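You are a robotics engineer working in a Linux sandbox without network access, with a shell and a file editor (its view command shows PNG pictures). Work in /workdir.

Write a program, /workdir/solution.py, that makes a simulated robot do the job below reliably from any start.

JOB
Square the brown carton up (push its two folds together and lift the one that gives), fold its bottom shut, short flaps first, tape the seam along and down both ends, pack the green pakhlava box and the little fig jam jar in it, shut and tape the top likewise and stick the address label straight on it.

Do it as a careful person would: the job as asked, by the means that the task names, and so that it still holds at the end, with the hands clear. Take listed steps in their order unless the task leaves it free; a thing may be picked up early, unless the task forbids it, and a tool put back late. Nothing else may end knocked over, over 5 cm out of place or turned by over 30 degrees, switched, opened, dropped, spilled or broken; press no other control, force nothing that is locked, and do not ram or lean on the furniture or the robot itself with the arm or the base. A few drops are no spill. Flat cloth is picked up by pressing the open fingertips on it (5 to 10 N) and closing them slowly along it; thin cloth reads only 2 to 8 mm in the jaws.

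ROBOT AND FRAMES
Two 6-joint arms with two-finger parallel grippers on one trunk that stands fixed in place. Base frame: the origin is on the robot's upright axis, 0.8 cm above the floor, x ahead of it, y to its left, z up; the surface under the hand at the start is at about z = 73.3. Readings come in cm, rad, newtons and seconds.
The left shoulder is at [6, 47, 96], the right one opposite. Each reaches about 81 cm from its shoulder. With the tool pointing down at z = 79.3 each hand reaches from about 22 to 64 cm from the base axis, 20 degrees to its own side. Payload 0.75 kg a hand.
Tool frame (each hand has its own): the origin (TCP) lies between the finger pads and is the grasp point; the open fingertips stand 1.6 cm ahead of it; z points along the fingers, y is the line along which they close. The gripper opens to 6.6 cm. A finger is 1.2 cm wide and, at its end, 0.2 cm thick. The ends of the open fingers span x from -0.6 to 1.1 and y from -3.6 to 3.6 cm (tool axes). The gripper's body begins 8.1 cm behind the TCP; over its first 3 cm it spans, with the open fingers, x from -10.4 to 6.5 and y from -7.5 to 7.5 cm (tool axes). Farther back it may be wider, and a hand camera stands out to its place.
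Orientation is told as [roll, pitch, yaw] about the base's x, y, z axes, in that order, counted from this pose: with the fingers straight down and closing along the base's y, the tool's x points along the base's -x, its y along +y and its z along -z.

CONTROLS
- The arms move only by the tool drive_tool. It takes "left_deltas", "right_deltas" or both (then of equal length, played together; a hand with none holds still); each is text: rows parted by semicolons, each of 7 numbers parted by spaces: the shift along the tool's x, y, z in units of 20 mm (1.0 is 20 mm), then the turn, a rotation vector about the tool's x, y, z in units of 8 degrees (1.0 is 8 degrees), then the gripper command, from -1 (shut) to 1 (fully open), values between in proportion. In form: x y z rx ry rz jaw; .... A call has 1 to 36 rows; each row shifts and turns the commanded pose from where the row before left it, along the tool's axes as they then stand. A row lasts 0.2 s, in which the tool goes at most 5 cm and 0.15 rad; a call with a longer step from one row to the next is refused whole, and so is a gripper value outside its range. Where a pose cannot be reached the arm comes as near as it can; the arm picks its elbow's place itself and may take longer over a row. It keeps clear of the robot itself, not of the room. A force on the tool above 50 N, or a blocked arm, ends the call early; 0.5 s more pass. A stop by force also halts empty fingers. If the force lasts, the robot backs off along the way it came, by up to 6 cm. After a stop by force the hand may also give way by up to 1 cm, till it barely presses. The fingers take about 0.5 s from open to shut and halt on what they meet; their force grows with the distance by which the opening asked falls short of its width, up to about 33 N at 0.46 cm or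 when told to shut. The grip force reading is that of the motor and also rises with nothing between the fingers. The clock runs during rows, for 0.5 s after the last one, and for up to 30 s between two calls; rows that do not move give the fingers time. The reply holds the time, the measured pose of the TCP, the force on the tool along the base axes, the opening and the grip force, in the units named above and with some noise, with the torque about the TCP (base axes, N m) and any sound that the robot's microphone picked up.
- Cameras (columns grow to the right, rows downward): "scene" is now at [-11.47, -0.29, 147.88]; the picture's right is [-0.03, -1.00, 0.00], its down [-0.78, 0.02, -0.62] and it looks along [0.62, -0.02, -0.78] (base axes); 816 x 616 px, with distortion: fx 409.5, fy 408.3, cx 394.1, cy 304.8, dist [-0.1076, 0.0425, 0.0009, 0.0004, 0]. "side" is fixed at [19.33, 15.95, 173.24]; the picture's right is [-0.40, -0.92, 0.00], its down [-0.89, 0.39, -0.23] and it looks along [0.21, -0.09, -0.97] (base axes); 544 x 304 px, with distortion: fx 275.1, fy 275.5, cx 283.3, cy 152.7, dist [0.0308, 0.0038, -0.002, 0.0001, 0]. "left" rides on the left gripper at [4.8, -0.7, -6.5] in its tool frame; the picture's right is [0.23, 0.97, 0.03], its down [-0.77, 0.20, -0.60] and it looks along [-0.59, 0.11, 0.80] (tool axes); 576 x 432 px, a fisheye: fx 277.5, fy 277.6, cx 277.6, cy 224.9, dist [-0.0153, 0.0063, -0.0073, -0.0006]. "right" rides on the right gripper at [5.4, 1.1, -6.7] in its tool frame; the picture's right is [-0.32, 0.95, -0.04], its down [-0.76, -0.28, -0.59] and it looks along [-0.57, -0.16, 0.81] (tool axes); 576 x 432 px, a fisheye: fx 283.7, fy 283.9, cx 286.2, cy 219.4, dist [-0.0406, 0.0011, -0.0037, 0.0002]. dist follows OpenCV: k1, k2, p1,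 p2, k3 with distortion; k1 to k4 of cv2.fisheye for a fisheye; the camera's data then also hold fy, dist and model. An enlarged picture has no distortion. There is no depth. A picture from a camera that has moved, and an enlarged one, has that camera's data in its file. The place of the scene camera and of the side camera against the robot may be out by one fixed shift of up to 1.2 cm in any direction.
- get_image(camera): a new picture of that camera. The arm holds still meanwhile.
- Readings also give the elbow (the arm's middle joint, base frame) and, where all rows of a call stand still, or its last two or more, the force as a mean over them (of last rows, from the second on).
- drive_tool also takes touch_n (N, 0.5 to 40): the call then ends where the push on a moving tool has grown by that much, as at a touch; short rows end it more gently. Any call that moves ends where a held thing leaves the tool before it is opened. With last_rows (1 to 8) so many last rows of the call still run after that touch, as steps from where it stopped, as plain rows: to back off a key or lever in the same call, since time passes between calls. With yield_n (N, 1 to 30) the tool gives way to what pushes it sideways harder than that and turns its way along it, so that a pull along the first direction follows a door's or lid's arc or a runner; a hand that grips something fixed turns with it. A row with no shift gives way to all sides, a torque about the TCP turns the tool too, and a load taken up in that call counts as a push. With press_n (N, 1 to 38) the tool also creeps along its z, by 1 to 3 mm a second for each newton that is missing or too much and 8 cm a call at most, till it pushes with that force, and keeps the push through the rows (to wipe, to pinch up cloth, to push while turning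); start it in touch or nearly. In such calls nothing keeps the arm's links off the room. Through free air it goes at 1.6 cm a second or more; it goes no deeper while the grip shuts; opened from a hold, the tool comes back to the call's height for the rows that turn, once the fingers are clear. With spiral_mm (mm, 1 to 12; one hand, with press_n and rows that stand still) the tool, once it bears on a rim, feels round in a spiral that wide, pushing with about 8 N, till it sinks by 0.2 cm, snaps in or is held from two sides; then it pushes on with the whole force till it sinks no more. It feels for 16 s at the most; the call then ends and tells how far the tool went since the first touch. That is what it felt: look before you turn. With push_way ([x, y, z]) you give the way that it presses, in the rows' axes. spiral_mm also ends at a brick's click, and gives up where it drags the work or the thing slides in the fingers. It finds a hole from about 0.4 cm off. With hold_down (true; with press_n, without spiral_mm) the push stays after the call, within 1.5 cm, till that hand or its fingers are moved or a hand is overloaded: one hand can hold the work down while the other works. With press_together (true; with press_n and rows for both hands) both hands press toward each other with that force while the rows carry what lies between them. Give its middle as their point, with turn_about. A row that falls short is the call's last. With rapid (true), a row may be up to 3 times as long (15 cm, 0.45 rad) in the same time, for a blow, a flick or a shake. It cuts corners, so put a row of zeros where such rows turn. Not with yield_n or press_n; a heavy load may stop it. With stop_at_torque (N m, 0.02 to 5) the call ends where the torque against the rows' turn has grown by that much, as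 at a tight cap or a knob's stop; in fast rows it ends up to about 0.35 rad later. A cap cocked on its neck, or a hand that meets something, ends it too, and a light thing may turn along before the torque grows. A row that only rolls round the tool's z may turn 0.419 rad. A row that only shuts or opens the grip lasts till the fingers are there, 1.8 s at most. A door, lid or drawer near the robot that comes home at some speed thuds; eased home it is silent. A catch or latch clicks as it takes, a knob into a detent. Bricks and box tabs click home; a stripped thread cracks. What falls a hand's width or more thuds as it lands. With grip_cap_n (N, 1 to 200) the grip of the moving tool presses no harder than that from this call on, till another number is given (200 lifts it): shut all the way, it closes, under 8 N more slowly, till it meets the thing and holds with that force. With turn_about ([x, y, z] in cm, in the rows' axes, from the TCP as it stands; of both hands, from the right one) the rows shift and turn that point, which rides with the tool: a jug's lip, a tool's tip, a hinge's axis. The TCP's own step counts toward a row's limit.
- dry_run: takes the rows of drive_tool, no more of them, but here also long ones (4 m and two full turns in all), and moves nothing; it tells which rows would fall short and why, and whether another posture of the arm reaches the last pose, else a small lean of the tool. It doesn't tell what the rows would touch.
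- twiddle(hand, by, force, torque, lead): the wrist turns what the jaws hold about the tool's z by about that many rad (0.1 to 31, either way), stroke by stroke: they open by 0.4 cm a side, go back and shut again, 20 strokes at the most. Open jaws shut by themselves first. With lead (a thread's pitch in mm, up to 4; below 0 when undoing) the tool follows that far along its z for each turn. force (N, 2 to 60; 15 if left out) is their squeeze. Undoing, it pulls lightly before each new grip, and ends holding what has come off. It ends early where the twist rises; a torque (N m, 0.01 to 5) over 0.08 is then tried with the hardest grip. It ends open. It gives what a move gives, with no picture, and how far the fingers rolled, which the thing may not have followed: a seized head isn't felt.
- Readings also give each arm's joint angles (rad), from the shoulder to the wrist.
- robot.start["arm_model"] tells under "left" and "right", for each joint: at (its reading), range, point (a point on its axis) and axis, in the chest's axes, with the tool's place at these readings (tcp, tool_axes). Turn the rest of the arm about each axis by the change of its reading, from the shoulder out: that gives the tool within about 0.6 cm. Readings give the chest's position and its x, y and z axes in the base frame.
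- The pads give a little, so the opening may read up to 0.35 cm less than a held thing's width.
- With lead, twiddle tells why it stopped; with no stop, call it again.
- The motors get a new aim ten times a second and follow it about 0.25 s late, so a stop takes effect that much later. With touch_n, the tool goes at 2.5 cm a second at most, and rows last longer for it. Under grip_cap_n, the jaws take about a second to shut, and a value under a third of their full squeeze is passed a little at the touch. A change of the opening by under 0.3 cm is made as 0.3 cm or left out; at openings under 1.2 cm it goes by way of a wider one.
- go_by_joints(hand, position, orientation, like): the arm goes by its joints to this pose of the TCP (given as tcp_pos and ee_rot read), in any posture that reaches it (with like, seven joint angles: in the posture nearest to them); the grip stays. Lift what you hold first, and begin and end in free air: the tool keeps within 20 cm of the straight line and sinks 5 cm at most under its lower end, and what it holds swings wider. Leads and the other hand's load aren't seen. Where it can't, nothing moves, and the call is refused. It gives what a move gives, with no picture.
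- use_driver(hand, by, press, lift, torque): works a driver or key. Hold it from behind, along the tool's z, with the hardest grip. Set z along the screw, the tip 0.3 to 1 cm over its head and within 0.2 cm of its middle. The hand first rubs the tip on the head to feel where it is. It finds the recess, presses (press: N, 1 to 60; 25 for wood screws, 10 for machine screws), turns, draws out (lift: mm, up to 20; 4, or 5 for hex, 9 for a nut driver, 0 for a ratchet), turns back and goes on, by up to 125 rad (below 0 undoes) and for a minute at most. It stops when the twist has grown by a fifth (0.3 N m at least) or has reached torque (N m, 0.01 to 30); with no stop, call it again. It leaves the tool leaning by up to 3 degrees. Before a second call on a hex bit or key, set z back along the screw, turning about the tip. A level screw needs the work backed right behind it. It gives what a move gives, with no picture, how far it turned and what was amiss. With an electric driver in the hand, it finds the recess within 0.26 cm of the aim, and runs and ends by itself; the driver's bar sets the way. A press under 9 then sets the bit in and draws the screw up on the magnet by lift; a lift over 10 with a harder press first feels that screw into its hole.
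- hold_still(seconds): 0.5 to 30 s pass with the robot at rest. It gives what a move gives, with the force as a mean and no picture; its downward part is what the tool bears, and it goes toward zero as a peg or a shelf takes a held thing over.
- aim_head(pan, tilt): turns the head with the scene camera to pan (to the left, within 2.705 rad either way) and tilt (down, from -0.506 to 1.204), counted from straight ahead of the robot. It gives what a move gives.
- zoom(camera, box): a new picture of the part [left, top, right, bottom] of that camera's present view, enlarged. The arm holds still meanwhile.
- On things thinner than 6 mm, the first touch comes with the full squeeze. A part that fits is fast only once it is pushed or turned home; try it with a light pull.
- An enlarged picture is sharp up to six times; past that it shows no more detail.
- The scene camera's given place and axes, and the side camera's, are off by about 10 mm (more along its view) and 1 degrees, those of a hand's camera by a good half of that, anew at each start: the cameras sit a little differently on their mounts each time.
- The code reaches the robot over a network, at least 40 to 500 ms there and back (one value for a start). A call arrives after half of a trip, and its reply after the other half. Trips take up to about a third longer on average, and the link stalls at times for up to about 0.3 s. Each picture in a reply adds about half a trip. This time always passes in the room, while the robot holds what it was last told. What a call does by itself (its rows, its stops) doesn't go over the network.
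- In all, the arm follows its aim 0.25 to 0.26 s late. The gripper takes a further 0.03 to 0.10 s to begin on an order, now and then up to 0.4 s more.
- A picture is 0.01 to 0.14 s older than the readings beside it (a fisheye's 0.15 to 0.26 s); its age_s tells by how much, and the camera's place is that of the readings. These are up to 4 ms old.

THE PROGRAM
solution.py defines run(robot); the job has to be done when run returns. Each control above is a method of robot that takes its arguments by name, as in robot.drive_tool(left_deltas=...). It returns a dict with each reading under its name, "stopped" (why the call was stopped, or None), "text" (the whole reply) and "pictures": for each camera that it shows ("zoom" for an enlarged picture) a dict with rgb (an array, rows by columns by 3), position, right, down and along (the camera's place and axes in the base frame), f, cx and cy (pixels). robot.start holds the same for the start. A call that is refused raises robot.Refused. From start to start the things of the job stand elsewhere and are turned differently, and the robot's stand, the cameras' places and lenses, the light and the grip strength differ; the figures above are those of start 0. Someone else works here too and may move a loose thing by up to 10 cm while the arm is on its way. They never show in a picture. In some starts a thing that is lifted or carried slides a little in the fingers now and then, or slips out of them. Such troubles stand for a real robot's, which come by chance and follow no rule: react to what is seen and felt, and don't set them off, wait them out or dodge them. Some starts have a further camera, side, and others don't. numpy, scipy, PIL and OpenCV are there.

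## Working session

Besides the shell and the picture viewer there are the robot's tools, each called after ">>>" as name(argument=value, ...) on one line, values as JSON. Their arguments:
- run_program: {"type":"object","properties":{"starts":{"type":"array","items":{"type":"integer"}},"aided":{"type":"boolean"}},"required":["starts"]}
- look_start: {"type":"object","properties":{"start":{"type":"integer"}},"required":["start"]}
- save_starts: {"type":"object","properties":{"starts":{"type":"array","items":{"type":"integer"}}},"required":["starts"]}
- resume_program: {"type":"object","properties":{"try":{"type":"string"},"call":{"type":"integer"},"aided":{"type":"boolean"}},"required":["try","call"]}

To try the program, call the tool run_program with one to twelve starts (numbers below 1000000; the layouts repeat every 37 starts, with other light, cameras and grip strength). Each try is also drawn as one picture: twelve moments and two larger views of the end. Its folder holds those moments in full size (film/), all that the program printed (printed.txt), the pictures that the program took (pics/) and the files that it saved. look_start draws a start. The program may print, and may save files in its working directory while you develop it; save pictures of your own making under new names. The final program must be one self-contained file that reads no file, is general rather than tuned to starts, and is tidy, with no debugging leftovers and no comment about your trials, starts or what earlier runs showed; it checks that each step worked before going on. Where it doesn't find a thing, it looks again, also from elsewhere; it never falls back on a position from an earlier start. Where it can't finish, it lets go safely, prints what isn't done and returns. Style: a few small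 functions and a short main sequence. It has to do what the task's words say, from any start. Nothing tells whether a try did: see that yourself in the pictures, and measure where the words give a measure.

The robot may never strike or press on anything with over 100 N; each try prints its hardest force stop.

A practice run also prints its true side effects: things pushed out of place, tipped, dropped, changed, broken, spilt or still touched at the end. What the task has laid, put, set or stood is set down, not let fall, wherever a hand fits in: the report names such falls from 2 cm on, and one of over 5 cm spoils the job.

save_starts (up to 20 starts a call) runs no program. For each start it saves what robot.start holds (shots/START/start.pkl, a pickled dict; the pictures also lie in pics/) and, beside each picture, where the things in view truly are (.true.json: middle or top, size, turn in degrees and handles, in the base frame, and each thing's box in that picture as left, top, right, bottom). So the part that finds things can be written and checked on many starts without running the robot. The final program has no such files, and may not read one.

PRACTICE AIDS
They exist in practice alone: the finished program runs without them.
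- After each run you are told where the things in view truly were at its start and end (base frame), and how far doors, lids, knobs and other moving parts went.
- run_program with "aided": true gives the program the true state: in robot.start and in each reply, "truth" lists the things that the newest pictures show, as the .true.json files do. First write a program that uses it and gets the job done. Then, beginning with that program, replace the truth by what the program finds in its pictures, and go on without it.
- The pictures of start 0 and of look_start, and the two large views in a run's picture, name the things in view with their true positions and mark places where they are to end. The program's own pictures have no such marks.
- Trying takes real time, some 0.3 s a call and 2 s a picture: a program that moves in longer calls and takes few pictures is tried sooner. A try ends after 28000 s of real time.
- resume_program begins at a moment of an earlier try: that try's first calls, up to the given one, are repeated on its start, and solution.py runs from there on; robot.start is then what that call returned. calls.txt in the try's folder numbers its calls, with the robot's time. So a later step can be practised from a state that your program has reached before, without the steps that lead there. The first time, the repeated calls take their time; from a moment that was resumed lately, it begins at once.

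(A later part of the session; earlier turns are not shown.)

>>> run_program(starts=[64,67,69,68,105,63,70,71,72,65,48,132], aided=true)

```text
start 64: the program ran to its end; ended at 975 s after 403 calls; force stops 0; side effects: none; picture: runs/133_start64/film.png
truly, at the start (base frame, cm): green pakhlava box middle [46.7, 26.7, 76.0], turned 23.0 degrees; brown carton inside top [43.2, -8.2, 82.1], turned -118.0 degrees; little fig jam jar middle [46.4, 14.7, 76.8], turned -71.0 degrees; address label middle [59.1, 20.8, 81.8], turned -72.0 degrees; brown carton back bottom flap middle [32.3, -19.4, 75.4], turned to 0.0 degrees (shut 90.0, open 0.0); brown carton front bottom flap middle [39.3, -6.1, 74.5], turned to 0.0 degrees (shut 90.0, open 0.0); brown carton left bottom flap middle [41.3, -3.2, 75.1], turned to 0.0 degrees (shut 90.0, open 0.0); brown carton back wall middle [40.1, -23.5, 75.4], turned to 178.0 degrees (shut 90.0, open 0.0); brown carton left wall middle [48.8, -7.2, 75.1], turned to 2.0 degrees (shut 90.0, open 0.0); brown carton back top flap middle [47.9, -27.7, 75.4], turned to 0.0 degrees (shut 90.0, open 0.0); brown carton front top flap middle [55.0, -14.5, 74.5], turned to 0.0 degrees (shut 90.0, open 0.0); brown carton left top flap middle [56.3, -11.2, 75.1], turned to 0.0 degrees (shut 90.0, open 0.0); label feeder middle [61.6, 21.5, 78.0], turned -72.0 degrees
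truly, at the end (base frame, cm): brown carton middle [49.5, -7.5, 79.5], turned -57.0 degrees; green pakhlava box middle [41.5, -8.6, 76.7], turned -56.0 degrees; brown carton inside top [43.0, -11.7, 75.1], turned -57.0 degrees; little fig jam jar middle [47.3, -17.5, 77.6], turned 21.0 degrees; address label middle [45.6, -10.9, 84.8], turned -146.0 degrees; brown carton right top flap middle [47.1, -17.9, 84.2], turned to 90.0 degrees (shut 90.0, open 0.0); brown carton back top flap middle [39.8, -13.9, 84.6], turned to 90.2 degrees (shut 90.0, open 0.0); brown carton right wall middle [49.2, -21.1, 79.5], turned to 89.9 degrees (shut 90.0, open 0.0); red tape gun middle [50.5, -48.8, 77.2], turned -33.0 degrees; brown carton back wall middle [36.6, -16.0, 79.5], turned to 90.1 degrees (shut 90.0, open 0.0); brown carton front top flap middle [46.3, -9.6, 84.6], turned to 90.3 degrees (shut 90.0, open 0.0); label feeder middle [61.6, 21.5, 78.0], turned -72.0 degrees; brown carton left top flap middle [39.0, -5.6, 84.2], turned to 90.0 degrees (shut 90.0, open 0.0); brown carton back bottom flap middle [39.8, -13.9, 74.5], turned to 90.0 degrees (shut 90.0, open 0.0); brown carton left wall middle [36.9, -2.4, 79.5], turned to 89.9 degrees (shut 90.0, open 0.0); brown carton front bottom flap middle [46.3, -9.6, 74.5], turned to 90.0 degrees (shut 90.0, open 0.0)
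truly, parts that move: brown carton back bottom flap turns from 90 (shut) to 0 (open) degrees: 0 at the start, -0.8 to 90.3 on the way, 90 at the end; brown carton front bottom flap turns from 90 (shut) to 0 (open) degrees: 0 at the start, -1.1 to 90.3 on the way, 90 at the end; brown carton left bottom flap turns from 90 (shut) to 0 (open) degrees: 0 at the start, 0 to 116.4 on the way, 89.7 at the end; brown carton back wall turns from 90 (shut) to 0 (open) degrees: 178 at the start, 45 to 178 on the way, 90.1 at the end; brown carton left wall turns from 90 (shut) to 0 (open) degrees: 2 at the start, 2 to 135 on the way, 89.9 at the end; brown carton back top flap turns from 90 (shut) to 0 (open) degrees: 0 at the start, -34.1 to 90.3 on the way, 90.2 at the end; brown carton front top flap turns from 90 (shut) to 0 (open) degrees: 0 at the start, -36.2 to 90.3 on the way, 90.3 at the end; brown carton left top flap turns from 90 (shut) to 0 (open) degrees: 0 at the start, 0 to 118.7 on the way, 90 at the end

start 67: the simulator could not run this start; take another

start 69: the program ran to its end; ended at 1374 s after 463 calls; force stops 0; side effects: none; picture: runs/133_start69/film.png
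truly, at the start (base frame, cm): green pakhlava box middle [40.2, 28.5, 76.1], turned 11.0 degrees; brown carton inside top [44.8, -15.6, 82.4], turned -90.0 degrees; little fig jam jar middle [47.4, 15.6, 76.8], turned -114.0 degrees; address label middle [59.4, 21.1, 82.0], turned -107.0 degrees; brown carton left bottom flap middle [40.8, -12.1, 75.4], turned to 0.0 degrees (shut 90.0, open 0.0); brown carton front bottom flap middle [40.4, -15.6, 74.7], turned to 0.0 degrees (shut 90.0, open 0.0); brown carton left wall middle [49.3, -12.1, 75.4], turned to 2.0 degrees (shut 90.0, open 0.0); brown carton back bottom flap middle [40.3, -30.6, 75.5], turned to 0.0 degrees (shut 90.0, open 0.0); brown carton left top flap middle [57.8, -12.2, 75.4], turned to 0.0 degrees (shut 90.0, open 0.0); brown carton back wall middle [49.2, -30.6, 75.5], turned to 178.0 degrees (shut 90.0, open 0.0); brown carton front top flap middle [58.1, -15.7, 74.7], turned to 0.0 degrees (shut 90.0, open 0.0); label feeder middle [61.9, 20.3, 78.2], turned -107.0 degrees; brown carton back top flap middle [58.0, -30.7, 75.5], turned to 0.0 degrees (shut 90.0, open 0.0)
truly, at the end (base frame, cm): brown carton middle [49.7, -9.7, 79.7], turned -60.0 degrees; green pakhlava box middle [41.6, -10.8, 76.8], turned -59.0 degrees; brown carton inside top [43.1, -13.6, 75.2], turned -60.0 degrees; little fig jam jar middle [46.9, -19.6, 77.5], turned -38.0 degrees; address label middle [45.6, -12.9, 85.0], turned -150.0 degrees; brown carton right top flap middle [46.8, -19.9, 84.4], turned to 90.0 degrees (shut 90.0, open 0.0); brown carton back top flap middle [39.8, -15.6, 84.8], turned to 90.2 degrees (shut 90.0, open 0.0); brown carton right wall middle [48.7, -23.2, 79.7], turned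 to 89.7 degrees (shut 90.0, open 0.0); brown carton back wall middle [36.5, -17.5, 79.7], turned to 90.3 degrees (shut 90.0, open 0.0); brown carton front top flap middle [46.4, -11.6, 84.7], turned to 90.3 degrees (shut 90.0, open 0.0); label feeder middle [61.9, 20.3, 78.2], turned -107.0 degrees; red tape gun middle [57.8, -47.6, 77.4], turned -34.0 degrees; brown carton left top flap middle [39.4, -7.2, 84.4], turned to 90.0 degrees (shut 90.0, open 0.0); brown carton back bottom flap middle [39.8, -15.6, 74.6], turned to 90.0 degrees (shut 90.0, open 0.0); brown carton front bottom flap middle [46.4, -11.6, 74.6], turned to 90.0 degrees (shut 90.0, open 0.0); brown carton left wall middle [37.4, -3.9, 79.7], turned to 89.7 degrees (shut 90.0, open 0.0)
truly, parts that move: brown carton left bottom flap turns from 90 (shut) to 0 (open) degrees: 0 at the start, 0 to 117.4 on the way, 89.7 at the end; brown carton front bottom flap turns from 90 (shut) to 0 (open) degrees: 0 at the start, -6.3 to 90.3 on the way, 90 at the end; brown carton left wall turns from 90 (shut) to 0 (open) degrees: 2 at the start, 2 to 135 on the way, 89.7 at the end; brown carton back bottom flap turns from 90 (shut) to 0 (open) degrees: 0 at the start, -6.2 to 90.3 on the way, 90 at the end; brown carton left top flap turns from 90 (shut) to 0 (open) degrees: 0 at the start, 0 to 117.4 on the way, 90 at the end; brown carton back wall turns from 90 (shut) to 0 (open) degrees: 178 at the start, 45 to 178 on the way, 90.3 at the end; brown carton front top flap turns from 90 (shut) to 0 (open) degrees: 0 at the start, -36.1 to 90.3 on the way, 90.3 at the end; brown carton back top flap turns from 90 (shut) to 0 (open) degrees: 0 at the start, -38.6 to 90.3 on the way, 90.2 at the end

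start 68: the program ran to its end; ended at 1105 s after 431 calls; force stops 0; side effects: none; picture: runs/133_start68/film.png
truly, at the start (base frame, cm): brown carton middle [37.2, -11.8, 73.9], turned 9.0 degrees; green pakhlava box middle [32.8, 39.3, 75.3], turned 26.0 degrees; brown carton inside top [38.0, -16.2, 81.6], turned 9.0 degrees; little fig jam jar middle [37.7, 26.6, 76.3], turned -84.0 degrees; address label middle [53.4, 36.0, 81.2], turned -94.0 degrees; brown carton left top flap middle [32.4, -4.0, 74.5], turned to 0.0 degrees (shut 90.0, open 0.0); brown carton front top flap middle [35.8, -3.0, 73.9], turned to 0.0 degrees (shut 90.0, open 0.0); brown carton left wall middle [33.8, -12.4, 74.5], turned to 2.0 degrees (shut 90.0, open 0.0); brown carton left bottom flap middle [35.2, -20.8, 74.5], turned to 0.0 degrees (shut 90.0, open 0.0); brown carton front bottom flap middle [38.7, -20.6, 73.9], turned to 0.0 degrees (shut 90.0, open 0.0); brown carton back top flap middle [50.6, -0.6, 74.8], turned to 0.0 degrees (shut 90.0, open 0.0); brown carton back wall middle [52.0, -9.4, 74.8], turned to 178.0 degrees (shut 90.0, open 0.0); brown carton back bottom flap middle [53.5, -18.1, 74.8], turned to 0.0 degrees (shut 90.0, open 0.0); label feeder middle [56.0, 35.8, 77.5], turned -94.0 degrees; red tape gun middle [47.8, -37.2, 76.6], turned -42.0 degrees
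truly, at the end (base frame, cm): brown carton middle [46.4, -5.9, 78.9], turned -56.0 degrees; green pakhlava box middle [38.3, -8.1, 76.0], turned -56.0 degrees; brown carton inside top [40.0, -10.2, 74.5], turned -56.0 degrees; little fig jam jar middle [43.2, -15.6, 77.0], turned -6.0 degrees; address label middle [43.1, -9.9, 84.2], turned -144.0 degrees; red tape gun middle [47.5, -37.5, 76.6], turned -43.0 degrees; brown carton right top flap middle [44.1, -16.3, 83.6], turned to 90.0 degrees (shut 90.0, open 0.0); label feeder middle [56.0, 35.8, 77.5], turned -94.0 degrees; brown carton right wall middle [46.2, -19.5, 78.9], turned to 89.8 degrees (shut 90.0, open 0.0); brown carton back top flap middle [36.8, -12.4, 84.0], turned to 90.2 degrees (shut 90.0, open 0.0); brown carton back wall middle [33.6, -14.5, 78.9], turned to 90.2 degrees (shut 90.0, open 0.0); brown carton front top flap middle [43.2, -8.0, 84.0], turned to 90.3 degrees (shut 90.0, open 0.0); brown carton left top flap middle [35.9, -4.1, 83.6], turned to 90.0 degrees (shut 90.0, open 0.0); brown carton back bottom flap middle [36.8, -12.4, 73.9], turned to 90.0 degrees (shut 90.0, open 0.0); brown carton left wall middle [33.7, -0.9, 78.9], turned to 89.8 degrees (shut 90.0, open 0.0); brown carton front bottom flap middle [43.2, -8.0, 73.9], turned to 90.0 degrees (shut 90.0, open 0.0)
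truly, parts that move: brown carton left top flap turns from 90 (shut) to 0 (open) degrees: 0 at the start, 0 to 118.6 on the way, 90 at the end; brown carton front top flap turns from 90 (shut) to 0 (open) degrees: 0 at the start, -36.6 to 90.3 on the way, 90.3 at the end; brown carton left wall turns from 90 (shut) to 0 (open) degrees: 2 at the start, 2 to 135 on the way, 89.8 at the end; brown carton left bottom flap turns from 90 (shut) to 0 (open) degrees: 0 at the start, 0 to 114.4 on the way, 89.7 at the end; brown carton front bottom flap turns from 90 (shut) to 0 (open) degrees: 0 at the start, -0.3 to 90.3 on the way, 90 at the end; brown carton back top flap turns from 90 (shut) to 0 (open) degrees: 0 at the start, -35.1 to 90.3 on the way, 90.2 at the end; brown carton back wall turns from 90 (shut) to 0 (open) degrees: 178 at the start, 45 to 178 on the way, 90.2 at the end; brown carton back bottom flap turns from 90 (shut) to 0 (open) degrees: 0 at the start, -0.1 to 90.3 on the way, 90 at the end

start 105: the program ran to its end; ended at 1185 s after 472 calls; force stops 0; side effects: none; picture: runs/133_start105/film.png
truly, at the start (base frame, cm): brown carton middle [37.2, -11.8, 73.9], turned 9.0 degrees; green pakhlava box middle [32.8, 39.3, 75.3], turned 26.0 degrees; brown carton inside top [38.0, -16.2, 81.6], turned 9.0 degrees; little fig jam jar middle [37.7, 26.6, 76.3], turned -84.0 degrees; address label middle [53.4, 36.0, 81.2], turned -94.0 degrees; brown carton left wall middle [33.8, -12.4, 74.5], turned to 2.0 degrees (shut 90.0, open 0.0); brown carton left top flap middle [32.4, -4.0, 74.5], turned to 0.0 degrees (shut 90.0, open 0.0); brown carton left bottom flap middle [35.2, -20.8, 74.5], turned to 0.0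 degrees (shut 90.0, open 0.0); brown carton front top flap middle [35.8, -3.0, 73.9], turned to 0.0 degrees (shut 90.0, open 0.0); brown carton front bottom flap middle [38.7, -20.6, 73.9], turned to 0.0 degrees (shut 90.0, open 0.0); label feeder middle [56.0, 35.8, 77.5], turned -94.0 degrees; brown carton back wall middle [52.0, -9.4, 74.8], turned to 178.0 degrees (shut 90.0, open 0.0); brown carton back top flap middle [50.6, -0.6, 74.8], turned to 0.0 degrees (shut 90.0, open 0.0); brown carton back bottom flap middle [53.5, -18.1, 74.8], turned to 0.0 degrees (shut 90.0, open 0.0); brown carton right top flap middle [54.1, -0.4, 74.1], turned to -0.0 degrees (shut 90.0, open 0.0); red tape gun middle [47.7, -37.2, 76.6], turned -42.0 degrees
truly, at the end (base frame, cm): brown carton middle [47.0, -6.3, 79.0], turned -58.0 degrees; green pakhlava box middle [38.8, -7.9, 76.0], turned -58.0 degrees; brown carton inside top [40.5, -10.4, 74.5], turned -58.0 degrees; little fig jam jar middle [44.3, -16.5, 77.0], turned -112.0 degrees; address label middle [43.2, -10.2, 84.2], turned -146.0 degrees; red tape gun middle [47.7, -37.8, 76.6], turned -40.0 degrees; brown carton right top flap middle [44.4, -16.7, 83.6], turned to 90.0 degrees (shut 90.0, open 0.0); label feeder middle [56.0, 35.8, 77.5], turned -94.0 degrees; brown carton right wall middle [46.4, -19.9, 78.9], turned to 89.9 degrees (shut 90.0, open 0.0); brown carton back top flap middle [37.2, -12.5, 84.0], turned to 90.2 degrees (shut 90.0, open 0.0); brown carton back wall middle [34.0, -14.5, 79.0], turned to 90.1 degrees (shut 90.0, open 0.0); brown carton front top flap middle [43.8, -8.4, 84.0], turned to 90.3 degrees (shut 90.0, open 0.0); brown carton left top flap middle [36.6, -4.2, 83.6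], turned to 90.0 degrees (shut 90.0, open 0.0); brown carton back bottom flap middle [37.2, -12.5, 73.9], turned to 90.0 degrees (shut 90.0, open 0.0); brown carton left wall middle [34.5, -1.0, 79.0], turned to 89.9 degrees (shut 90.0, open 0.0); brown carton front bottom flap middle [43.8, -8.4, 73.9], turned to 90.0 degrees (shut 90.0, open 0.0)
truly, parts that move: brown carton left wall turns from 90 (shut) to 0 (open) degrees: 2 at the start, 2 to 135 on the way, 89.9 at the end; brown carton left top flap turns from 90 (shut) to 0 (open) degrees: 0 at the start, 0 to 117.2 on the way, 90 at the end; brown carton left bottom flap turns from 90 (shut) to 0 (open) degrees: 0 at the start, 0 to 116.3 on the way, 89.7 at the end; brown carton front top flap turns from 90 (shut) to 0 (open) degrees: 0 at the start, -42.5 to 90.3 on the way, 90.3 at the end; brown carton front bottom flap turns from 90 (shut) to 0 (open) degrees: 0 at the start, -0.4 to 90.3 on the way, 90 at the end; brown carton back wall turns from 90 (shut) to 0 (open) degrees: 178 at the start, 45 to 178 on the way, 90.1 at the end; brown carton back top flap turns from 90 (shut) to 0 (open) degrees: 0 at the start, -32.5 to 90.3 on the way, 90.2 at the end; brown carton back bottom flap turns from 90 (shut) to 0 (open) degrees: 0 at the start, -0.2 to 90.3 on the way, 90 at the end

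start 63: the program ran to its end; ended at 1042 s after 415 calls; force stops 0; side effects: none; picture: runs/133_start63/film.png
truly, at the start (base frame, cm): brown carton middle [39.3, -4.3, 74.3], turned -65.0 degrees; green pakhlava box middle [28.5, 38.8, 75.8], turned -15.0 degrees; brown carton inside top [35.3, -6.2, 82.0], turned -65.0 degrees; little fig jam jar middle [29.7, 25.6, 76.6], turned -74.0 degrees; address label middle [45.1, 37.0, 81.6], turned -89.0 degrees; label feeder middle [47.7, 37.1, 77.9], turned -89.0 degrees; brown carton left bottom flap middle [30.1, -4.8, 75.0], turned to 0.0 degrees (shut 90.0, open 0.0); brown carton left wall middle [37.8, -1.1, 75.0], turned to 2.0 degrees (shut 90.0, open 0.0); brown carton front bottom flap middle [31.3, -8.1, 74.3], turned to 0.0 degrees (shut 90.0, open 0.0); brown carton left top flap middle [45.5, 2.5, 75.0], turned to 0.0 degrees (shut 90.0, open 0.0); brown carton front top flap middle [47.3, -0.5, 74.3], turned to 0.0 degrees (shut 90.0, open 0.0); brown carton back bottom flap middle [37.7, -21.6, 75.2], turned to 0.4 degrees (shut 90.0, open 0.0); brown carton back wall middle [45.7, -17.8, 75.2], turned to 178.0 degrees (shut 90.0, open 0.0); brown carton back top flap middle [53.8, -14.0, 75.2], turned to 0.0 degrees (shut 90.0, open 0.0)
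truly, at the end (base frame, cm): brown carton middle [44.3, -4.8, 79.4], turned -52.0 degrees; green pakhlava box middle [36.6, -6.9, 76.5], turned -51.0 degrees; brown carton inside top [38.2, -9.5, 74.9], turned -52.0 degrees; little fig jam jar middle [42.5, -14.7, 77.3], turned 25.0 degrees; address label middle [40.9, -8.3, 84.6], turned -140.0 degrees; label feeder middle [47.7, 37.1, 77.9], turned -89.0 degrees; red tape gun middle [49.1, -36.3, 77.0], turned -43.0 degrees; brown carton right top flap middle [42.7, -15.3, 84.0], turned to 90.0 degrees (shut 90.0, open 0.0); brown carton right wall middle [45.0, -18.3, 79.4], turned to 90.2 degrees (shut 90.0, open 0.0); brown carton back top flap middle [35.1, -11.8, 84.4], turned to 90.2 degrees (shut 90.0, open 0.0); brown carton back wall middle [32.1, -14.1, 79.4], turned to 89.8 degrees (shut 90.0, open 0.0); brown carton front top flap middle [41.3, -7.1, 84.4], turned to 90.3 degrees (shut 90.0, open 0.0); brown carton left top flap middle [33.7, -3.6, 84.0], turned to 90.0 degrees (shut 90.0, open 0.0); brown carton left wall middle [31.3, -0.6, 79.4], turned to 90.2 degrees (shut 90.0, open 0.0); brown carton back bottom flap middle [35.1, -11.8, 74.3], turned to 90.0 degrees (shut 90.0, open 0.0)
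truly, parts that move: brown carton left bottom flap turns from 90 (shut) to 0 (open) degrees: 0 at the start, 0 to 114.9 on the way, 89.7 at the end; brown carton left wall turns from 90 (shut) to 0 (open) degrees: 2 at the start, 2 to 135 on the way, 90.2 at the end; brown carton front bottom flap turns from 90 (shut) to 0 (open) degrees: 0 at the start, 0 to 90.3 on the way, 90 at the end; brown carton left top flap turns from 90 (shut) to 0 (open) degrees: 0 at the start, 0 to 115.9 on the way, 90 at the end; brown carton front top flap turns from 90 (shut) to 0 (open) degrees: 0 at the start, -39.2 to 90.3 on the way, 90.3 at the end; brown carton back bottom flap turns from 90 (shut) to 0 (open) degrees: 0.4 at the start, -0.9 to 90.3 on the way, 90 at the end; brown carton back wall turns from 90 (shut) to 0 (open) degrees: 178 at the start, 45 to 178 on the way, 89.8 at the end; brown carton back top flap turns from 90 (shut) to 0 (open) degrees: 0 at the start, -33.7 to 90.4 on the way, 90.2 at the end

start 70: the program ran to its end; ended at 963 s after 392 calls; force stops 0; side effects: none; picture: runs/133_start70/film.png
truly, at the start (base frame, cm): brown carton middle [42.9, -4.2, 74.6], turned -80.0 degrees; green pakhlava box middle [40.0, 28.1, 76.1], turned 33.0 degrees; brown carton inside top [38.5, -5.0, 82.3], turned -80.0 degrees; little fig jam jar middle [37.7, 17.0, 77.1], turned -106.0 degrees; address label middle [56.5, 21.3, 82.0], turned -88.0 degrees; brown carton left bottom flap middle [33.9, -2.2, 75.3], turned to 0.0 degrees (shut 90.0, open 0.0); brown carton front bottom flap middle [34.2, -5.8, 74.6], turned to 0.0 degrees (shut 90.0, open 0.0); brown carton left wall middle [42.3, -0.7, 75.3], turned to 2.0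 degrees (shut 90.0, open 0.0); brown carton back bottom flap middle [36.9, -20.5, 75.6], turned to 0.0 degrees (shut 90.0, open 0.0); brown carton left top flap middle [50.6, 0.8, 75.3], turned to 0.0 degrees (shut 90.0, open 0.0); brown carton back wall middle [45.6, -18.9, 75.6], turned to 178.0 degrees (shut 90.0, open 0.0); brown carton front top flap middle [51.6, -2.6, 74.6], turned to 0.0 degrees (shut 90.0, open 0.0); brown carton back top flap middle [54.3, -17.3, 75.6], turned to 0.0 degrees (shut 90.0, open 0.0); label feeder middle [59.1, 21.3, 78.2], turned -88.0 degrees
truly, at the end (base frame, cm): brown carton middle [45.7, -8.9, 79.7], turned -55.0 degrees; green pakhlava box middle [37.4, -10.1, 76.8], turned -55.0 degrees; brown carton inside top [39.4, -13.2, 75.3], turned -55.0 degrees; little fig jam jar middle [43.4, -18.8, 77.8], turned -117.0 degrees; address label middle [41.3, -12.1, 85.0], turned -145.0 degrees; brown carton right top flap middle [43.6, -19.3, 84.4], turned to 90.0 degrees (shut 90.0, open 0.0); brown carton right wall middle [45.7, -22.4, 79.7], turned to 90.3 degrees (shut 90.0, open 0.0); brown carton back top flap middle [36.2, -15.4, 84.8], turned to 90.2 degrees (shut 90.0, open 0.0); red tape gun middle [55.7, -45.1, 77.4], turned 11.0 degrees; label feeder middle [59.1, 21.3, 78.2], turned -88.0 degrees; brown carton back wall middle [33.0, -17.5, 79.7], turned to 89.7 degrees (shut 90.0, open 0.0); brown carton front top flap middle [42.6, -11.0, 84.8], turned to 90.3 degrees (shut 90.0, open 0.0); brown carton right bottom flap middle [43.6, -19.3, 75.0], turned to 89.7 degrees (shut 90.0, open 0.0); brown carton left top flap middle [35.2, -7.2, 84.4], turned to 90.0 degrees (shut 90.0, open 0.0); brown carton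 back bottom flap middle [36.2, -15.4, 74.6], turned to 90.0 degrees (shut 90.0, open 0.0); brown carton front bottom flap middle [42.6, -11.0, 74.6], turned to 90.0 degrees (shut 90.0, open 0.0)
truly, parts that move: brown carton left bottom flap turns from 90 (shut) to 0 (open) degrees: 0 at the start, 0 to 113.7 on the way, 89.7 at the end; brown carton front bottom flap turns from 90 (shut) to 0 (open) degrees: 0 at the start, 0 to 90.3 on the way, 90 at the end; brown carton left wall turns from 90 (shut) to 0 (open) degrees: 2 at the start, 2 to 135 on the way, 90.3 at the end; brown carton back bottom flap turns from 90 (shut) to 0 (open) degrees: 0 at the start, -0.4 to 90.3 on the way, 90 at the end; brown carton left top flap turns from 90 (shut) to 0 (open) degrees: 0 at the start, 0 to 114.1 on the way, 90 at the end; brown carton back wall turns from 90 (shut) to 0 (open) degrees: 178 at the start, 45 to 178 on the way, 89.7 at the end; brown carton front top flap turns from 90 (shut) to 0 (open) degrees: 0 at the start, -35.6 to 90.3 on the way, 90.3 at the end; brown carton back top flap turns from 90 (shut) to 0 (open) degrees: 0 at the start, -38.1 to 90.3 on the way, 90.2 at the end

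start 71: the program ran to its end; ended at 1192 s after 454 calls; force stops 0; side effects: none; picture: runs/133_start71/film.png
truly, at the start (base frame, cm): brown carton middle [35.5, -7.9, 74.4], turned -97.0 degrees; green pakhlava box middle [35.0, 26.2, 75.8], turned 33.0 degrees; brown carton inside top [31.0, -7.4, 82.1], turned -97.0 degrees; little fig jam jar middle [33.4, 16.2, 76.9], turned -70.0 degrees; address label middle [51.8, 18.0, 81.8], turned -90.0 degrees; brown carton left wall middle [35.9, -4.4, 75.1], turned to 2.0 degrees (shut 90.0, open 0.0); brown carton left bottom flap middle [27.4, -3.4, 75.1], turned to 0.0 degrees (shut 90.0, open 0.0); brown carton front bottom flap middle [26.6, -6.9, 74.4], turned to 0.0 degrees (shut 90.0, open 0.0); brown carton left top flap middle [44.3, -5.4, 75.1], turned to 0.0 degrees (shut 90.0, open 0.0); brown carton back wall middle [33.8, -22.8, 75.3], turned to 178.0 degrees (shut 90.0, open 0.0); brown carton front top flap middle [44.3, -8.9, 74.4], turned to 0.0 degrees (shut 90.0, open 0.0); brown carton back bottom flap middle [24.9, -21.8, 75.3], turned to 0.0 degrees (shut 90.0, open 0.0); brown carton back top flap middle [42.6, -23.8, 75.3], turned to 0.0 degrees (shut 90.0, open 0.0); label feeder middle [54.4, 18.0, 78.0], turned -90.0 degrees
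truly, at the end (base frame, cm): brown carton middle [44.7, -7.3, 79.5], turned -53.0 degrees; green pakhlava box middle [36.8, -9.3, 76.5], turned -53.0 degrees; brown carton inside top [38.6, -11.9, 75.0], turned -53.0 degrees; little fig jam jar middle [43.0, -17.6, 77.6], turned -78.0 degrees; address label middle [40.7, -10.9, 84.7], turned -142.0 degrees; brown carton right top flap middle [43.0, -17.8, 84.2], turned to 90.0 degrees (shut 90.0, open 0.0); red tape gun middle [40.6, -50.7, 77.1], turned 80.0 degrees; brown carton right wall middle [45.3, -20.8, 79.5], turned to 90.0 degrees (shut 90.0, open 0.0); brown carton back top flap middle [35.5, -14.3, 84.5], turned to 90.2 degrees (shut 90.0, open 0.0); label feeder middle [54.4, 18.0, 78.0], turned -90.0 degrees; brown carton back wall middle [32.4, -16.6, 79.5], turned to 90.0 degrees (shut 90.0, open 0.0); brown carton front top flap middle [41.6, -9.6, 84.5], turned to 90.3 degrees (shut 90.0, open 0.0); brown carton left top flap middle [34.1, -6.1, 84.2], turned to 90.0 degrees (shut 90.0, open 0.0); brown carton back bottom flap middle [35.5, -14.3, 74.4], turned to 90.0 degrees (shut 90.0, open 0.0); brown carton front bottom flap middle [41.6, -9.6, 74.4], turned to 90.0 degrees (shut 90.0, open 0.0); brown carton left wall middle [31.8, -3.0, 79.5], turned to 90.0 degrees (shut 90.0, open 0.0)
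truly, parts that move: brown carton left wall turns from 90 (shut) to 0 (open) degrees: 2 at the start, 2 to 135 on the way, 90 at the end; brown carton left bottom flap turns from 90 (shut) to 0 (open) degrees: 0 at the start, 0 to 116.2 on the way, 89.7 at the end; brown carton front bottom flap turns from 90 (shut) to 0 (open) degrees: 0 at the start, -1.5 to 90.3 on the way, 90 at the end; brown carton left top flap turns from 90 (shut) to 0 (open) degrees: 0 at the start, 0 to 117.9 on the way, 90 at the end; brown carton back wall turns from 90 (shut) to 0 (open) degrees: 178 at the start, 45 to 178 on the way, 90 at the end; brown carton front top flap turns from 90 (shut) to 0 (open) degrees: 0 at the start, -44.7 to 90.3 on the way, 90.3 at the end; brown carton back bottom flap turns from 90 (shut) to 0 (open) degrees: 0 at the start, -1.2 to 90.3 on the way, 90 at the end; brown carton back top flap turns from 90 (shut) to 0 (open) degrees: 0 at the start, -32.3 to 90.3 on the way, 90.2 at the end

start 72: the program ran to its end; ended at 1038 s after 400 calls; force stops 0; side effects: none; picture: runs/133_start72/film.png
truly, at the start (base frame, cm): brown carton middle [41.9, -2.3, 74.3], turned -102.0 degrees; green pakhlava box middle [29.8, 34.2, 75.9], turned 9.0 degrees; brown carton inside top [37.5, -1.4, 82.0], turned -102.0 degrees; little fig jam jar middle [35.8, 16.8, 76.4], turned -94.0 degrees; address label middle [49.8, 28.4, 81.6], turned -111.0 degrees; label feeder middle [52.2, 27.4, 77.9], turned -111.0 degrees; brown carton left bottom flap middle [34.3, 2.8, 74.9], turned to 0.0 degrees (shut 90.0, open 0.0); brown carton front bottom flap middle [33.2, -0.5, 74.3], turned to 0.0 degrees (shut 90.0, open 0.0); brown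 carton back bottom flap middle [30.1, -15.2, 75.2], turned to 0.0 degrees (shut 90.0, open 0.0); brown carton left wall middle [42.6, 1.1, 74.9], turned to 2.0 degrees (shut 90.0, open 0.0); brown carton back wall middle [38.8, -17.0, 75.2], turned to 178.0 degrees (shut 90.0, open 0.0); brown carton left top flap middle [50.9, -0.6, 74.9], turned to 0.0 degrees (shut 90.0, open 0.0); brown carton front top flap middle [50.5, -4.2, 74.3], turned to 0.0 degrees (shut 90.0, open 0.0); brown carton back top flap middle [47.5, -18.8, 75.2], turned to 0.0 degrees (shut 90.0, open 0.0)
truly, at the end (base frame, cm): brown carton middle [45.4, -5.0, 79.3], turned -49.0 degrees; green pakhlava box middle [37.7, -7.3, 76.6], turned -49.0 degrees; brown carton inside top [39.6, -10.1, 74.9], turned -49.0 degrees; little fig jam jar middle [44.8, -15.2, 77.1], turned -98.0 degrees; address label middle [42.0, -8.7, 84.6], turned -138.0 degrees; label feeder middle [52.2, 27.4, 77.9], turned -111.0 degrees; brown carton right top flap middle [44.5, -15.6, 84.0], turned to 90.0 degrees (shut 90.0, open 0.0); red tape gun middle [52.7, -42.2, 77.0], turned 61.0 degrees; brown carton back top flap middle [36.7, -12.7, 84.4], turned to 90.2 degrees (shut 90.0, open 0.0); brown carton right wall middle [47.0, -18.5, 79.4], turned to 90.0 degrees (shut 90.0, open 0.0); brown carton back wall middle [33.8, -15.2, 79.4], turned to 90.0 degrees (shut 90.0, open 0.0); brown carton front top flap middle [42.5, -7.5, 84.4], turned to 90.3 degrees (shut 90.0, open 0.0); brown carton left top flap middle [34.7, -4.6, 84.0], turned to 90.0 degrees (shut 90.0, open 0.0); brown carton back bottom flap middle [36.7, -12.7, 74.3], turned to 90.0 degrees (shut 90.0, open 0.0); brown carton left wall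 middle [32.2, -1.7, 79.4], turned to 90.0 degrees (shut 90.0, open 0.0)
truly, parts that move: brown carton left bottom flap turns from 90 (shut) to 0 (open) degrees: 0 at the start, 0 to 116.7 on the way, 89.7 at the end; brown carton front bottom flap turns from 90 (shut) to 0 (open) degrees: 0 at the start, -1.7 to 90.3 on the way, 90 at the end; brown carton back bottom flap turns from 90 (shut) to 0 (open) degrees: 0 at the start, -2 to 90.3 on the way, 90 at the end; brown carton left wall turns from 90 (shut) to 0 (open) degrees: 2 at the start, 2 to 135 on the way, 90 at the end; brown carton back wall turns from 90 (shut) to 0 (open) degrees: 178 at the start, 45 to 178 on the way, 90 at the end; brown carton left top flap turns from 90 (shut) to 0 (open) degrees: 0 at the start, 0 to 116.8 on the way, 90 at the end; brown carton front top flap turns from 90 (shut) to 0 (open) degrees: 0 at the start, -40.1 to 90.3 on the way, 90.3 at the end; brown carton back top flap turns from 90 (shut) to 0 (open) degrees: 0 at the start, -35.7 to 90.3 on the way, 90.2 at the end

start 65: the program ran to its end; ended at 983 s after 407 calls; force stops 0; side effects: none; picture: runs/133_start65/film.png
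truly, at the start (base frame, cm): brown carton middle [38.3, -9.5, 74.8], turned -89.0 degrees; green pakhlava box middle [34.3, 29.1, 76.4], turned -9.0 degrees; brown carton inside top [33.8, -9.6, 82.5], turned -89.0 degrees; little fig jam jar middle [32.8, 18.6, 77.1], turned -105.0 degrees; address label middle [48.9, 22.3, 82.1], turned -91.0 degrees; brown carton left bottom flap middle [29.7, -6.1, 75.5], turned to 0.0 degrees (shut 90.0, open 0.0); brown carton left wall middle [38.2, -6.0, 75.5], turned to 2.0 degrees (shut 90.0, open 0.0); brown carton front bottom flap middle [29.4, -9.6, 74.8], turned to 0.0 degrees (shut 90.0, open 0.0); brown carton left top flap middle [46.7, -5.9, 75.5], turned to 0.0 degrees (shut 90.0, open 0.0); brown carton front top flap middle [47.2, -9.4, 74.8], turned to 0.0 degrees (shut 90.0, open 0.0); brown carton back bottom flap middle [29.6, -24.6, 75.7], turned to 0.1 degrees (shut 90.0, open 0.0); brown carton back wall middle [38.5, -24.5, 75.7], turned to 178.0 degrees (shut 90.0, open 0.0); label feeder middle [51.5, 22.3, 78.4], turned -91.0 degrees; brown carton back top flap middle [47.4, -24.4, 75.7], turned to 0.0 degrees (shut 90.0, open 0.0); carton leaflet middle [72.5, -11.0, 87.9], turned -91.0 degrees; red tape gun middle [43.2, -44.8, 77.5], turned -41.0 degrees
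truly, at the end (base frame, cm): brown carton middle [46.4, -8.2, 79.8], turned -57.0 degrees; green pakhlava box middle [38.1, -9.6, 77.0], turned -56.0 degrees; brown carton inside top [40.0, -12.5, 75.4], turned -57.0 degrees; little fig jam jar middle [43.7, -18.1, 77.8], turned -119.0 degrees; address label middle [42.3, -11.2, 85.1], turned -147.0 degrees; brown carton right top flap middle [44.1, -18.6, 84.5], turned to 90.0 degrees (shut 90.0, open 0.0); red tape gun middle [43.9, -44.7, 77.5], turned -41.0 degrees; brown carton right wall middle [46.1, -21.8, 79.8], turned to 90.1 degrees (shut 90.0, open 0.0); label feeder middle [51.5, 22.3, 78.4], turned -91.0 degrees; brown carton back top flap middle [36.8, -14.6, 84.9], turned to 90.2 degrees (shut 90.0, open 0.0); brown carton front top flap middle [43.2, -10.3, 84.9], turned to 90.3 degrees (shut 90.0, open 0.0); brown carton back wall middle [33.6, -16.7, 79.8], turned to 89.9 degrees (shut 90.0, open 0.0); brown carton left top flap middle [35.9, -6.3, 84.5], turned to 90.0 degrees (shut 90.0, open 0.0); brown carton back bottom flap middle [36.8, -14.6, 74.8], turned to 90.0 degrees (shut 90.0, open 0.0); brown carton front bottom flap middle [43.2, -10.3, 74.8], turned to 90.0 degrees (shut 90.0, open 0.0); brown carton left wall middle [33.8, -3.1, 79.9], turned to 90.1 degrees (shut 90.0, open 0.0)
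truly, parts that move: brown carton left bottom flap turns from 90 (shut) to 0 (open) degrees: 0 at the start, 0 to 112.2 on the way, 89.7 at the end; brown carton left wall turns from 90 (shut) to 0 (open) degrees: 2 at the start, 2 to 135 on the way, 90.1 at the end; brown carton front bottom flap turns from 90 (shut) to 0 (open) degrees: 0 at the start, -3.4 to 90.3 on the way, 90 at the end; brown carton left top flap turns from 90 (shut) to 0 (open) degrees: 0 at the start, 0 to 113.4 on the way, 90 at the end; brown carton front top flap turns from 90 (shut) to 0 (open) degrees: 0 at the start, -37.3 to 90.3 on the way, 90.3 at the end; brown carton back bottom flap turns from 90 (shut) to 0 (open) degrees: 0.1 at the start, -0.8 to 90.3 on the way, 90 at the end; brown carton back wall turns from 90 (shut) to 0 (open) degrees: 178 at the start, 45 to 178 on the way, 89.9 at the end; brown carton back top flap turns from 90 (shut) to 0 (open) degrees: 0 at the start, -35.4 to 90.3 on the way, 90.2 at the end

start 48: the program ran to its end; ended at 1115 s after 413 calls; force stops 0; side effects: none; picture: runs/133_start48/film.png
truly, at the start (base frame, cm): brown carton middle [46.3, -9.0, 73.3], turned -101.0 degrees; green pakhlava box middle [44.0, 29.9, 74.7], turned -10.0 degrees; brown carton inside top [41.9, -8.1, 81.0], turned -101.0 degrees; little fig jam jar middle [44.6, 20.8, 75.6], turned -114.0 degrees; address label middle [59.9, 21.0, 80.6], turned -87.0 degrees; brown carton left bottom flap middle [38.7, -3.9, 73.9], turned to 0.0 degrees (shut 90.0, open 0.0); brown carton front bottom flap middle [37.6, -7.2, 73.3], turned to 0.0 degrees (shut 90.0, open 0.0); brown carton left wall middle [47.0, -5.5, 73.9], turned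 to 2.0 degrees (shut 90.0, open 0.0); brown carton back bottom flap middle [34.6, -21.9, 74.2], turned to 0.0 degrees (shut 90.0, open 0.0); brown carton back wall middle [43.3, -23.7, 74.2], turned to 178.0 degrees (shut 90.0, open 0.0); brown carton left top flap middle [55.3, -7.2, 73.9], turned to 0.0 degrees (shut 90.0, open 0.0); label feeder middle [62.5, 21.1, 76.9], turned -87.0 degrees; brown carton front top flap middle [55.0, -10.7, 73.3], turned to 0.0 degrees (shut 90.0, open 0.0); brown carton back top flap middle [52.0, -25.4, 74.2], turned to 0.0 degrees (shut 90.0, open 0.0)
truly, at the end (base frame, cm): brown carton middle [49.1, -8.8, 78.4], turned -57.0 degrees; green pakhlava box middle [40.8, -9.6, 75.4], turned -57.0 degrees; brown carton inside top [42.7, -12.9, 73.9], turned -57.0 degrees; little fig jam jar middle [46.6, -18.8, 76.4], turned -128.0 degrees; address label middle [45.0, -12.3, 83.6], turned -148.0 degrees; brown carton right top flap middle [46.7, -19.1, 83.0], turned to 90.0 degrees (shut 90.0, open 0.0); brown carton back top flap middle [39.4, -15.0, 83.4], turned to 90.2 degrees (shut 90.0, open 0.0); brown carton right wall middle [48.7, -22.3, 78.4], turned to 90.0 degrees (shut 90.0, open 0.0); red tape gun middle [51.4, -43.9, 76.0], turned -40.0 degrees; brown carton back wall middle [36.2, -17.1, 78.4], turned to 90.0 degrees (shut 90.0, open 0.0); brown carton front top flap middle [45.9, -10.9, 83.4], turned to 90.3 degrees (shut 90.0, open 0.0); label feeder middle [62.5, 21.1, 76.9], turned -87.0 degrees; brown carton left top flap middle [38.7, -6.7, 83.0], turned to 90.0 degrees (shut 90.0, open 0.0); brown carton back bottom flap middle [39.4, -15.0, 73.3], turned to 90.0 degrees (shut 90.0, open 0.0); brown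 carton front bottom flap middle [45.9, -10.9, 73.3], turned to 90.0 degrees (shut 90.0, open 0.0); brown carton left wall middle [36.6, -3.5, 78.4], turned to 90.0 degrees (shut 90.0, open 0.0)
truly, parts that move: brown carton left bottom flap turns from 90 (shut) to 0 (open) degrees: 0 at the start, 0 to 114.4 on the way, 89.7 at the end; brown carton front bottom flap turns from 90 (shut) to 0 (open) degrees: 0 at the start, -1.5 to 90.3 on the way, 90 at the end; brown carton left wall turns from 90 (shut) to 0 (open) degrees: 2 at the start, 2 to 135 on the way, 90 at the end; brown carton back bottom flap turns from 90 (shut) to 0 (open) degrees: 0 at the start, -1.1 to 90.3 on the way, 90 at the end; brown carton back wall turns from 90 (shut) to 0 (open) degrees: 178 at the start, 45 to 178 on the way, 90 at the end; brown carton left top flap turns from 90 (shut) to 0 (open) degrees: 0 at the start, 0 to 115.4 on the way, 90 at the end; brown carton front top flap turns from 90 (shut) to 0 (open) degrees: 0 at the start, -39.6 to 90.3 on the way, 90.3 at the end; brown carton back top flap turns from 90 (shut) to 0 (open) degrees: 0 at the start, -32 to 90.3 on the way, 90.2 at the end

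start 132: the program ran to its end; ended at 1147 s after 411 calls; force stops 0; side effects: none; picture: runs/133_start132/film.png
truly, at the start (base frame, cm): green pakhlava box middle [37.4, 21.2, 75.6], turned -1.0 degrees; brown carton inside top [43.1, -14.4, 81.7], turned -106.0 degrees; little fig jam jar middle [35.3, 10.2, 76.4], turned -99.0 degrees; address label middle [56.9, 21.5, 81.4], turned -91.0 degrees; brown carton left bottom flap middle [40.2, -9.9, 74.7], turned to 0.0 degrees (shut 90.0, open 0.0); brown carton front bottom flap middle [38.8, -13.1, 74.0], turned to 0.0 degrees (shut 90.0, open 0.0); brown carton back bottom flap middle [34.7, -27.6, 75.0], turned to 0.0 degrees (shut 90.0, open 0.0); brown carton left wall middle [48.4, -12.2, 74.7], turned to 2.0 degrees (shut 90.0, open 0.0); brown carton back wall middle [43.3, -30.0, 75.0], turned to 178.0 degrees (shut 90.0, open 0.0); label feeder middle [59.5, 21.4, 77.6], turned -91.0 degrees; brown carton left top flap middle [56.5, -14.5, 74.7], turned to 0.0 degrees (shut 90.0, open 0.0); brown carton front top flap middle [55.9, -18.0, 74.0], turned to 0.0 degrees (shut 90.0, open 0.0); brown carton back top flap middle [51.8, -32.4, 75.0], turned to 0.0 degrees (shut 90.0, open 0.0)
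truly, at the end (base frame, cm): brown carton middle [48.4, -9.0, 79.1], turned -56.0 degrees; green pakhlava box middle [40.0, -10.2, 76.3], turned -57.0 degrees; brown carton inside top [42.0, -13.3, 74.7], turned -56.0 degrees; little fig jam jar middle [45.5, -18.5, 77.2], turned -110.0 degrees; address label middle [44.7, -12.5, 84.4], turned -144.0 degrees; brown carton right top flap middle [46.1, -19.4, 83.8], turned to 90.0 degrees (shut 90.0, open 0.0); brown carton back top flap middle [38.8, -15.5, 84.2], turned to 90.2 degrees (shut 90.0, open 0.0); brown carton right wall middle [48.2, -22.6, 79.1], turned to 89.9 degrees (shut 90.0, open 0.0); brown carton back wall middle [35.6, -17.6, 79.1], turned to 90.1 degrees (shut 90.0, open 0.0); label feeder middle [59.5, 21.4, 77.6], turned -91.0 degrees; brown carton front top flap middle [45.2, -11.2, 84.2], turned to 90.3 degrees (shut 90.0, open 0.0); red tape gun middle [53.8, -54.8, 76.8], turned 0.0 degrees; brown carton left top flap middle [37.9, -7.2, 83.8], turned to 90.0 degrees (shut 90.0, open 0.0); brown carton back bottom flap middle [38.8, -15.5, 74.0], turned to 90.0 degrees (shut 90.0, open 0.0); brown carton front bottom flap middle [45.2, -11.2, 74.0], turned to 90.0 degrees (shut 90.0, open 0.0); brown carton left wall middle [35.7, -4.1, 79.1], turned to 89.9 degrees (shut 90.0, open 0.0)
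truly, parts that move: brown carton left bottom flap turns from 90 (shut) to 0 (open) degrees: 0 at the start, 0 to 117.7 on the way, 89.7 at the end; brown carton front bottom flap turns from 90 (shut) to 0 (open) degrees: 0 at the start, -1.4 to 90.3 on the way, 90 at the end; brown carton back bottom flap turns from 90 (shut) to 0 (open) degrees: 0 at the start, -0.5 to 90.3 on the way, 90 at the end; brown carton left wall turns from 90 (shut) to 0 (open) degrees: 2 at the start, 2 to 135 on the way, 89.9 at the end; brown carton back wall turns from 90 (shut) to 0 (open) degrees: 178 at the start, 45 to 178 on the way, 90.1 at the end; brown carton left top flap turns from 90 (shut) to 0 (open) degrees: 0 at the start, 0 to 117.6 on the way, 90 at the end; brown carton front top flap turns from 90 (shut) to 0 (open) degrees: 0 at the start, -45.3 to 90.3 on the way, 90.3 at the end; brown carton back top flap turns from 90 (shut) to 0 (open) degrees: 0 at the start, -34 to 90.3 on the way, 90.2 at the end
```

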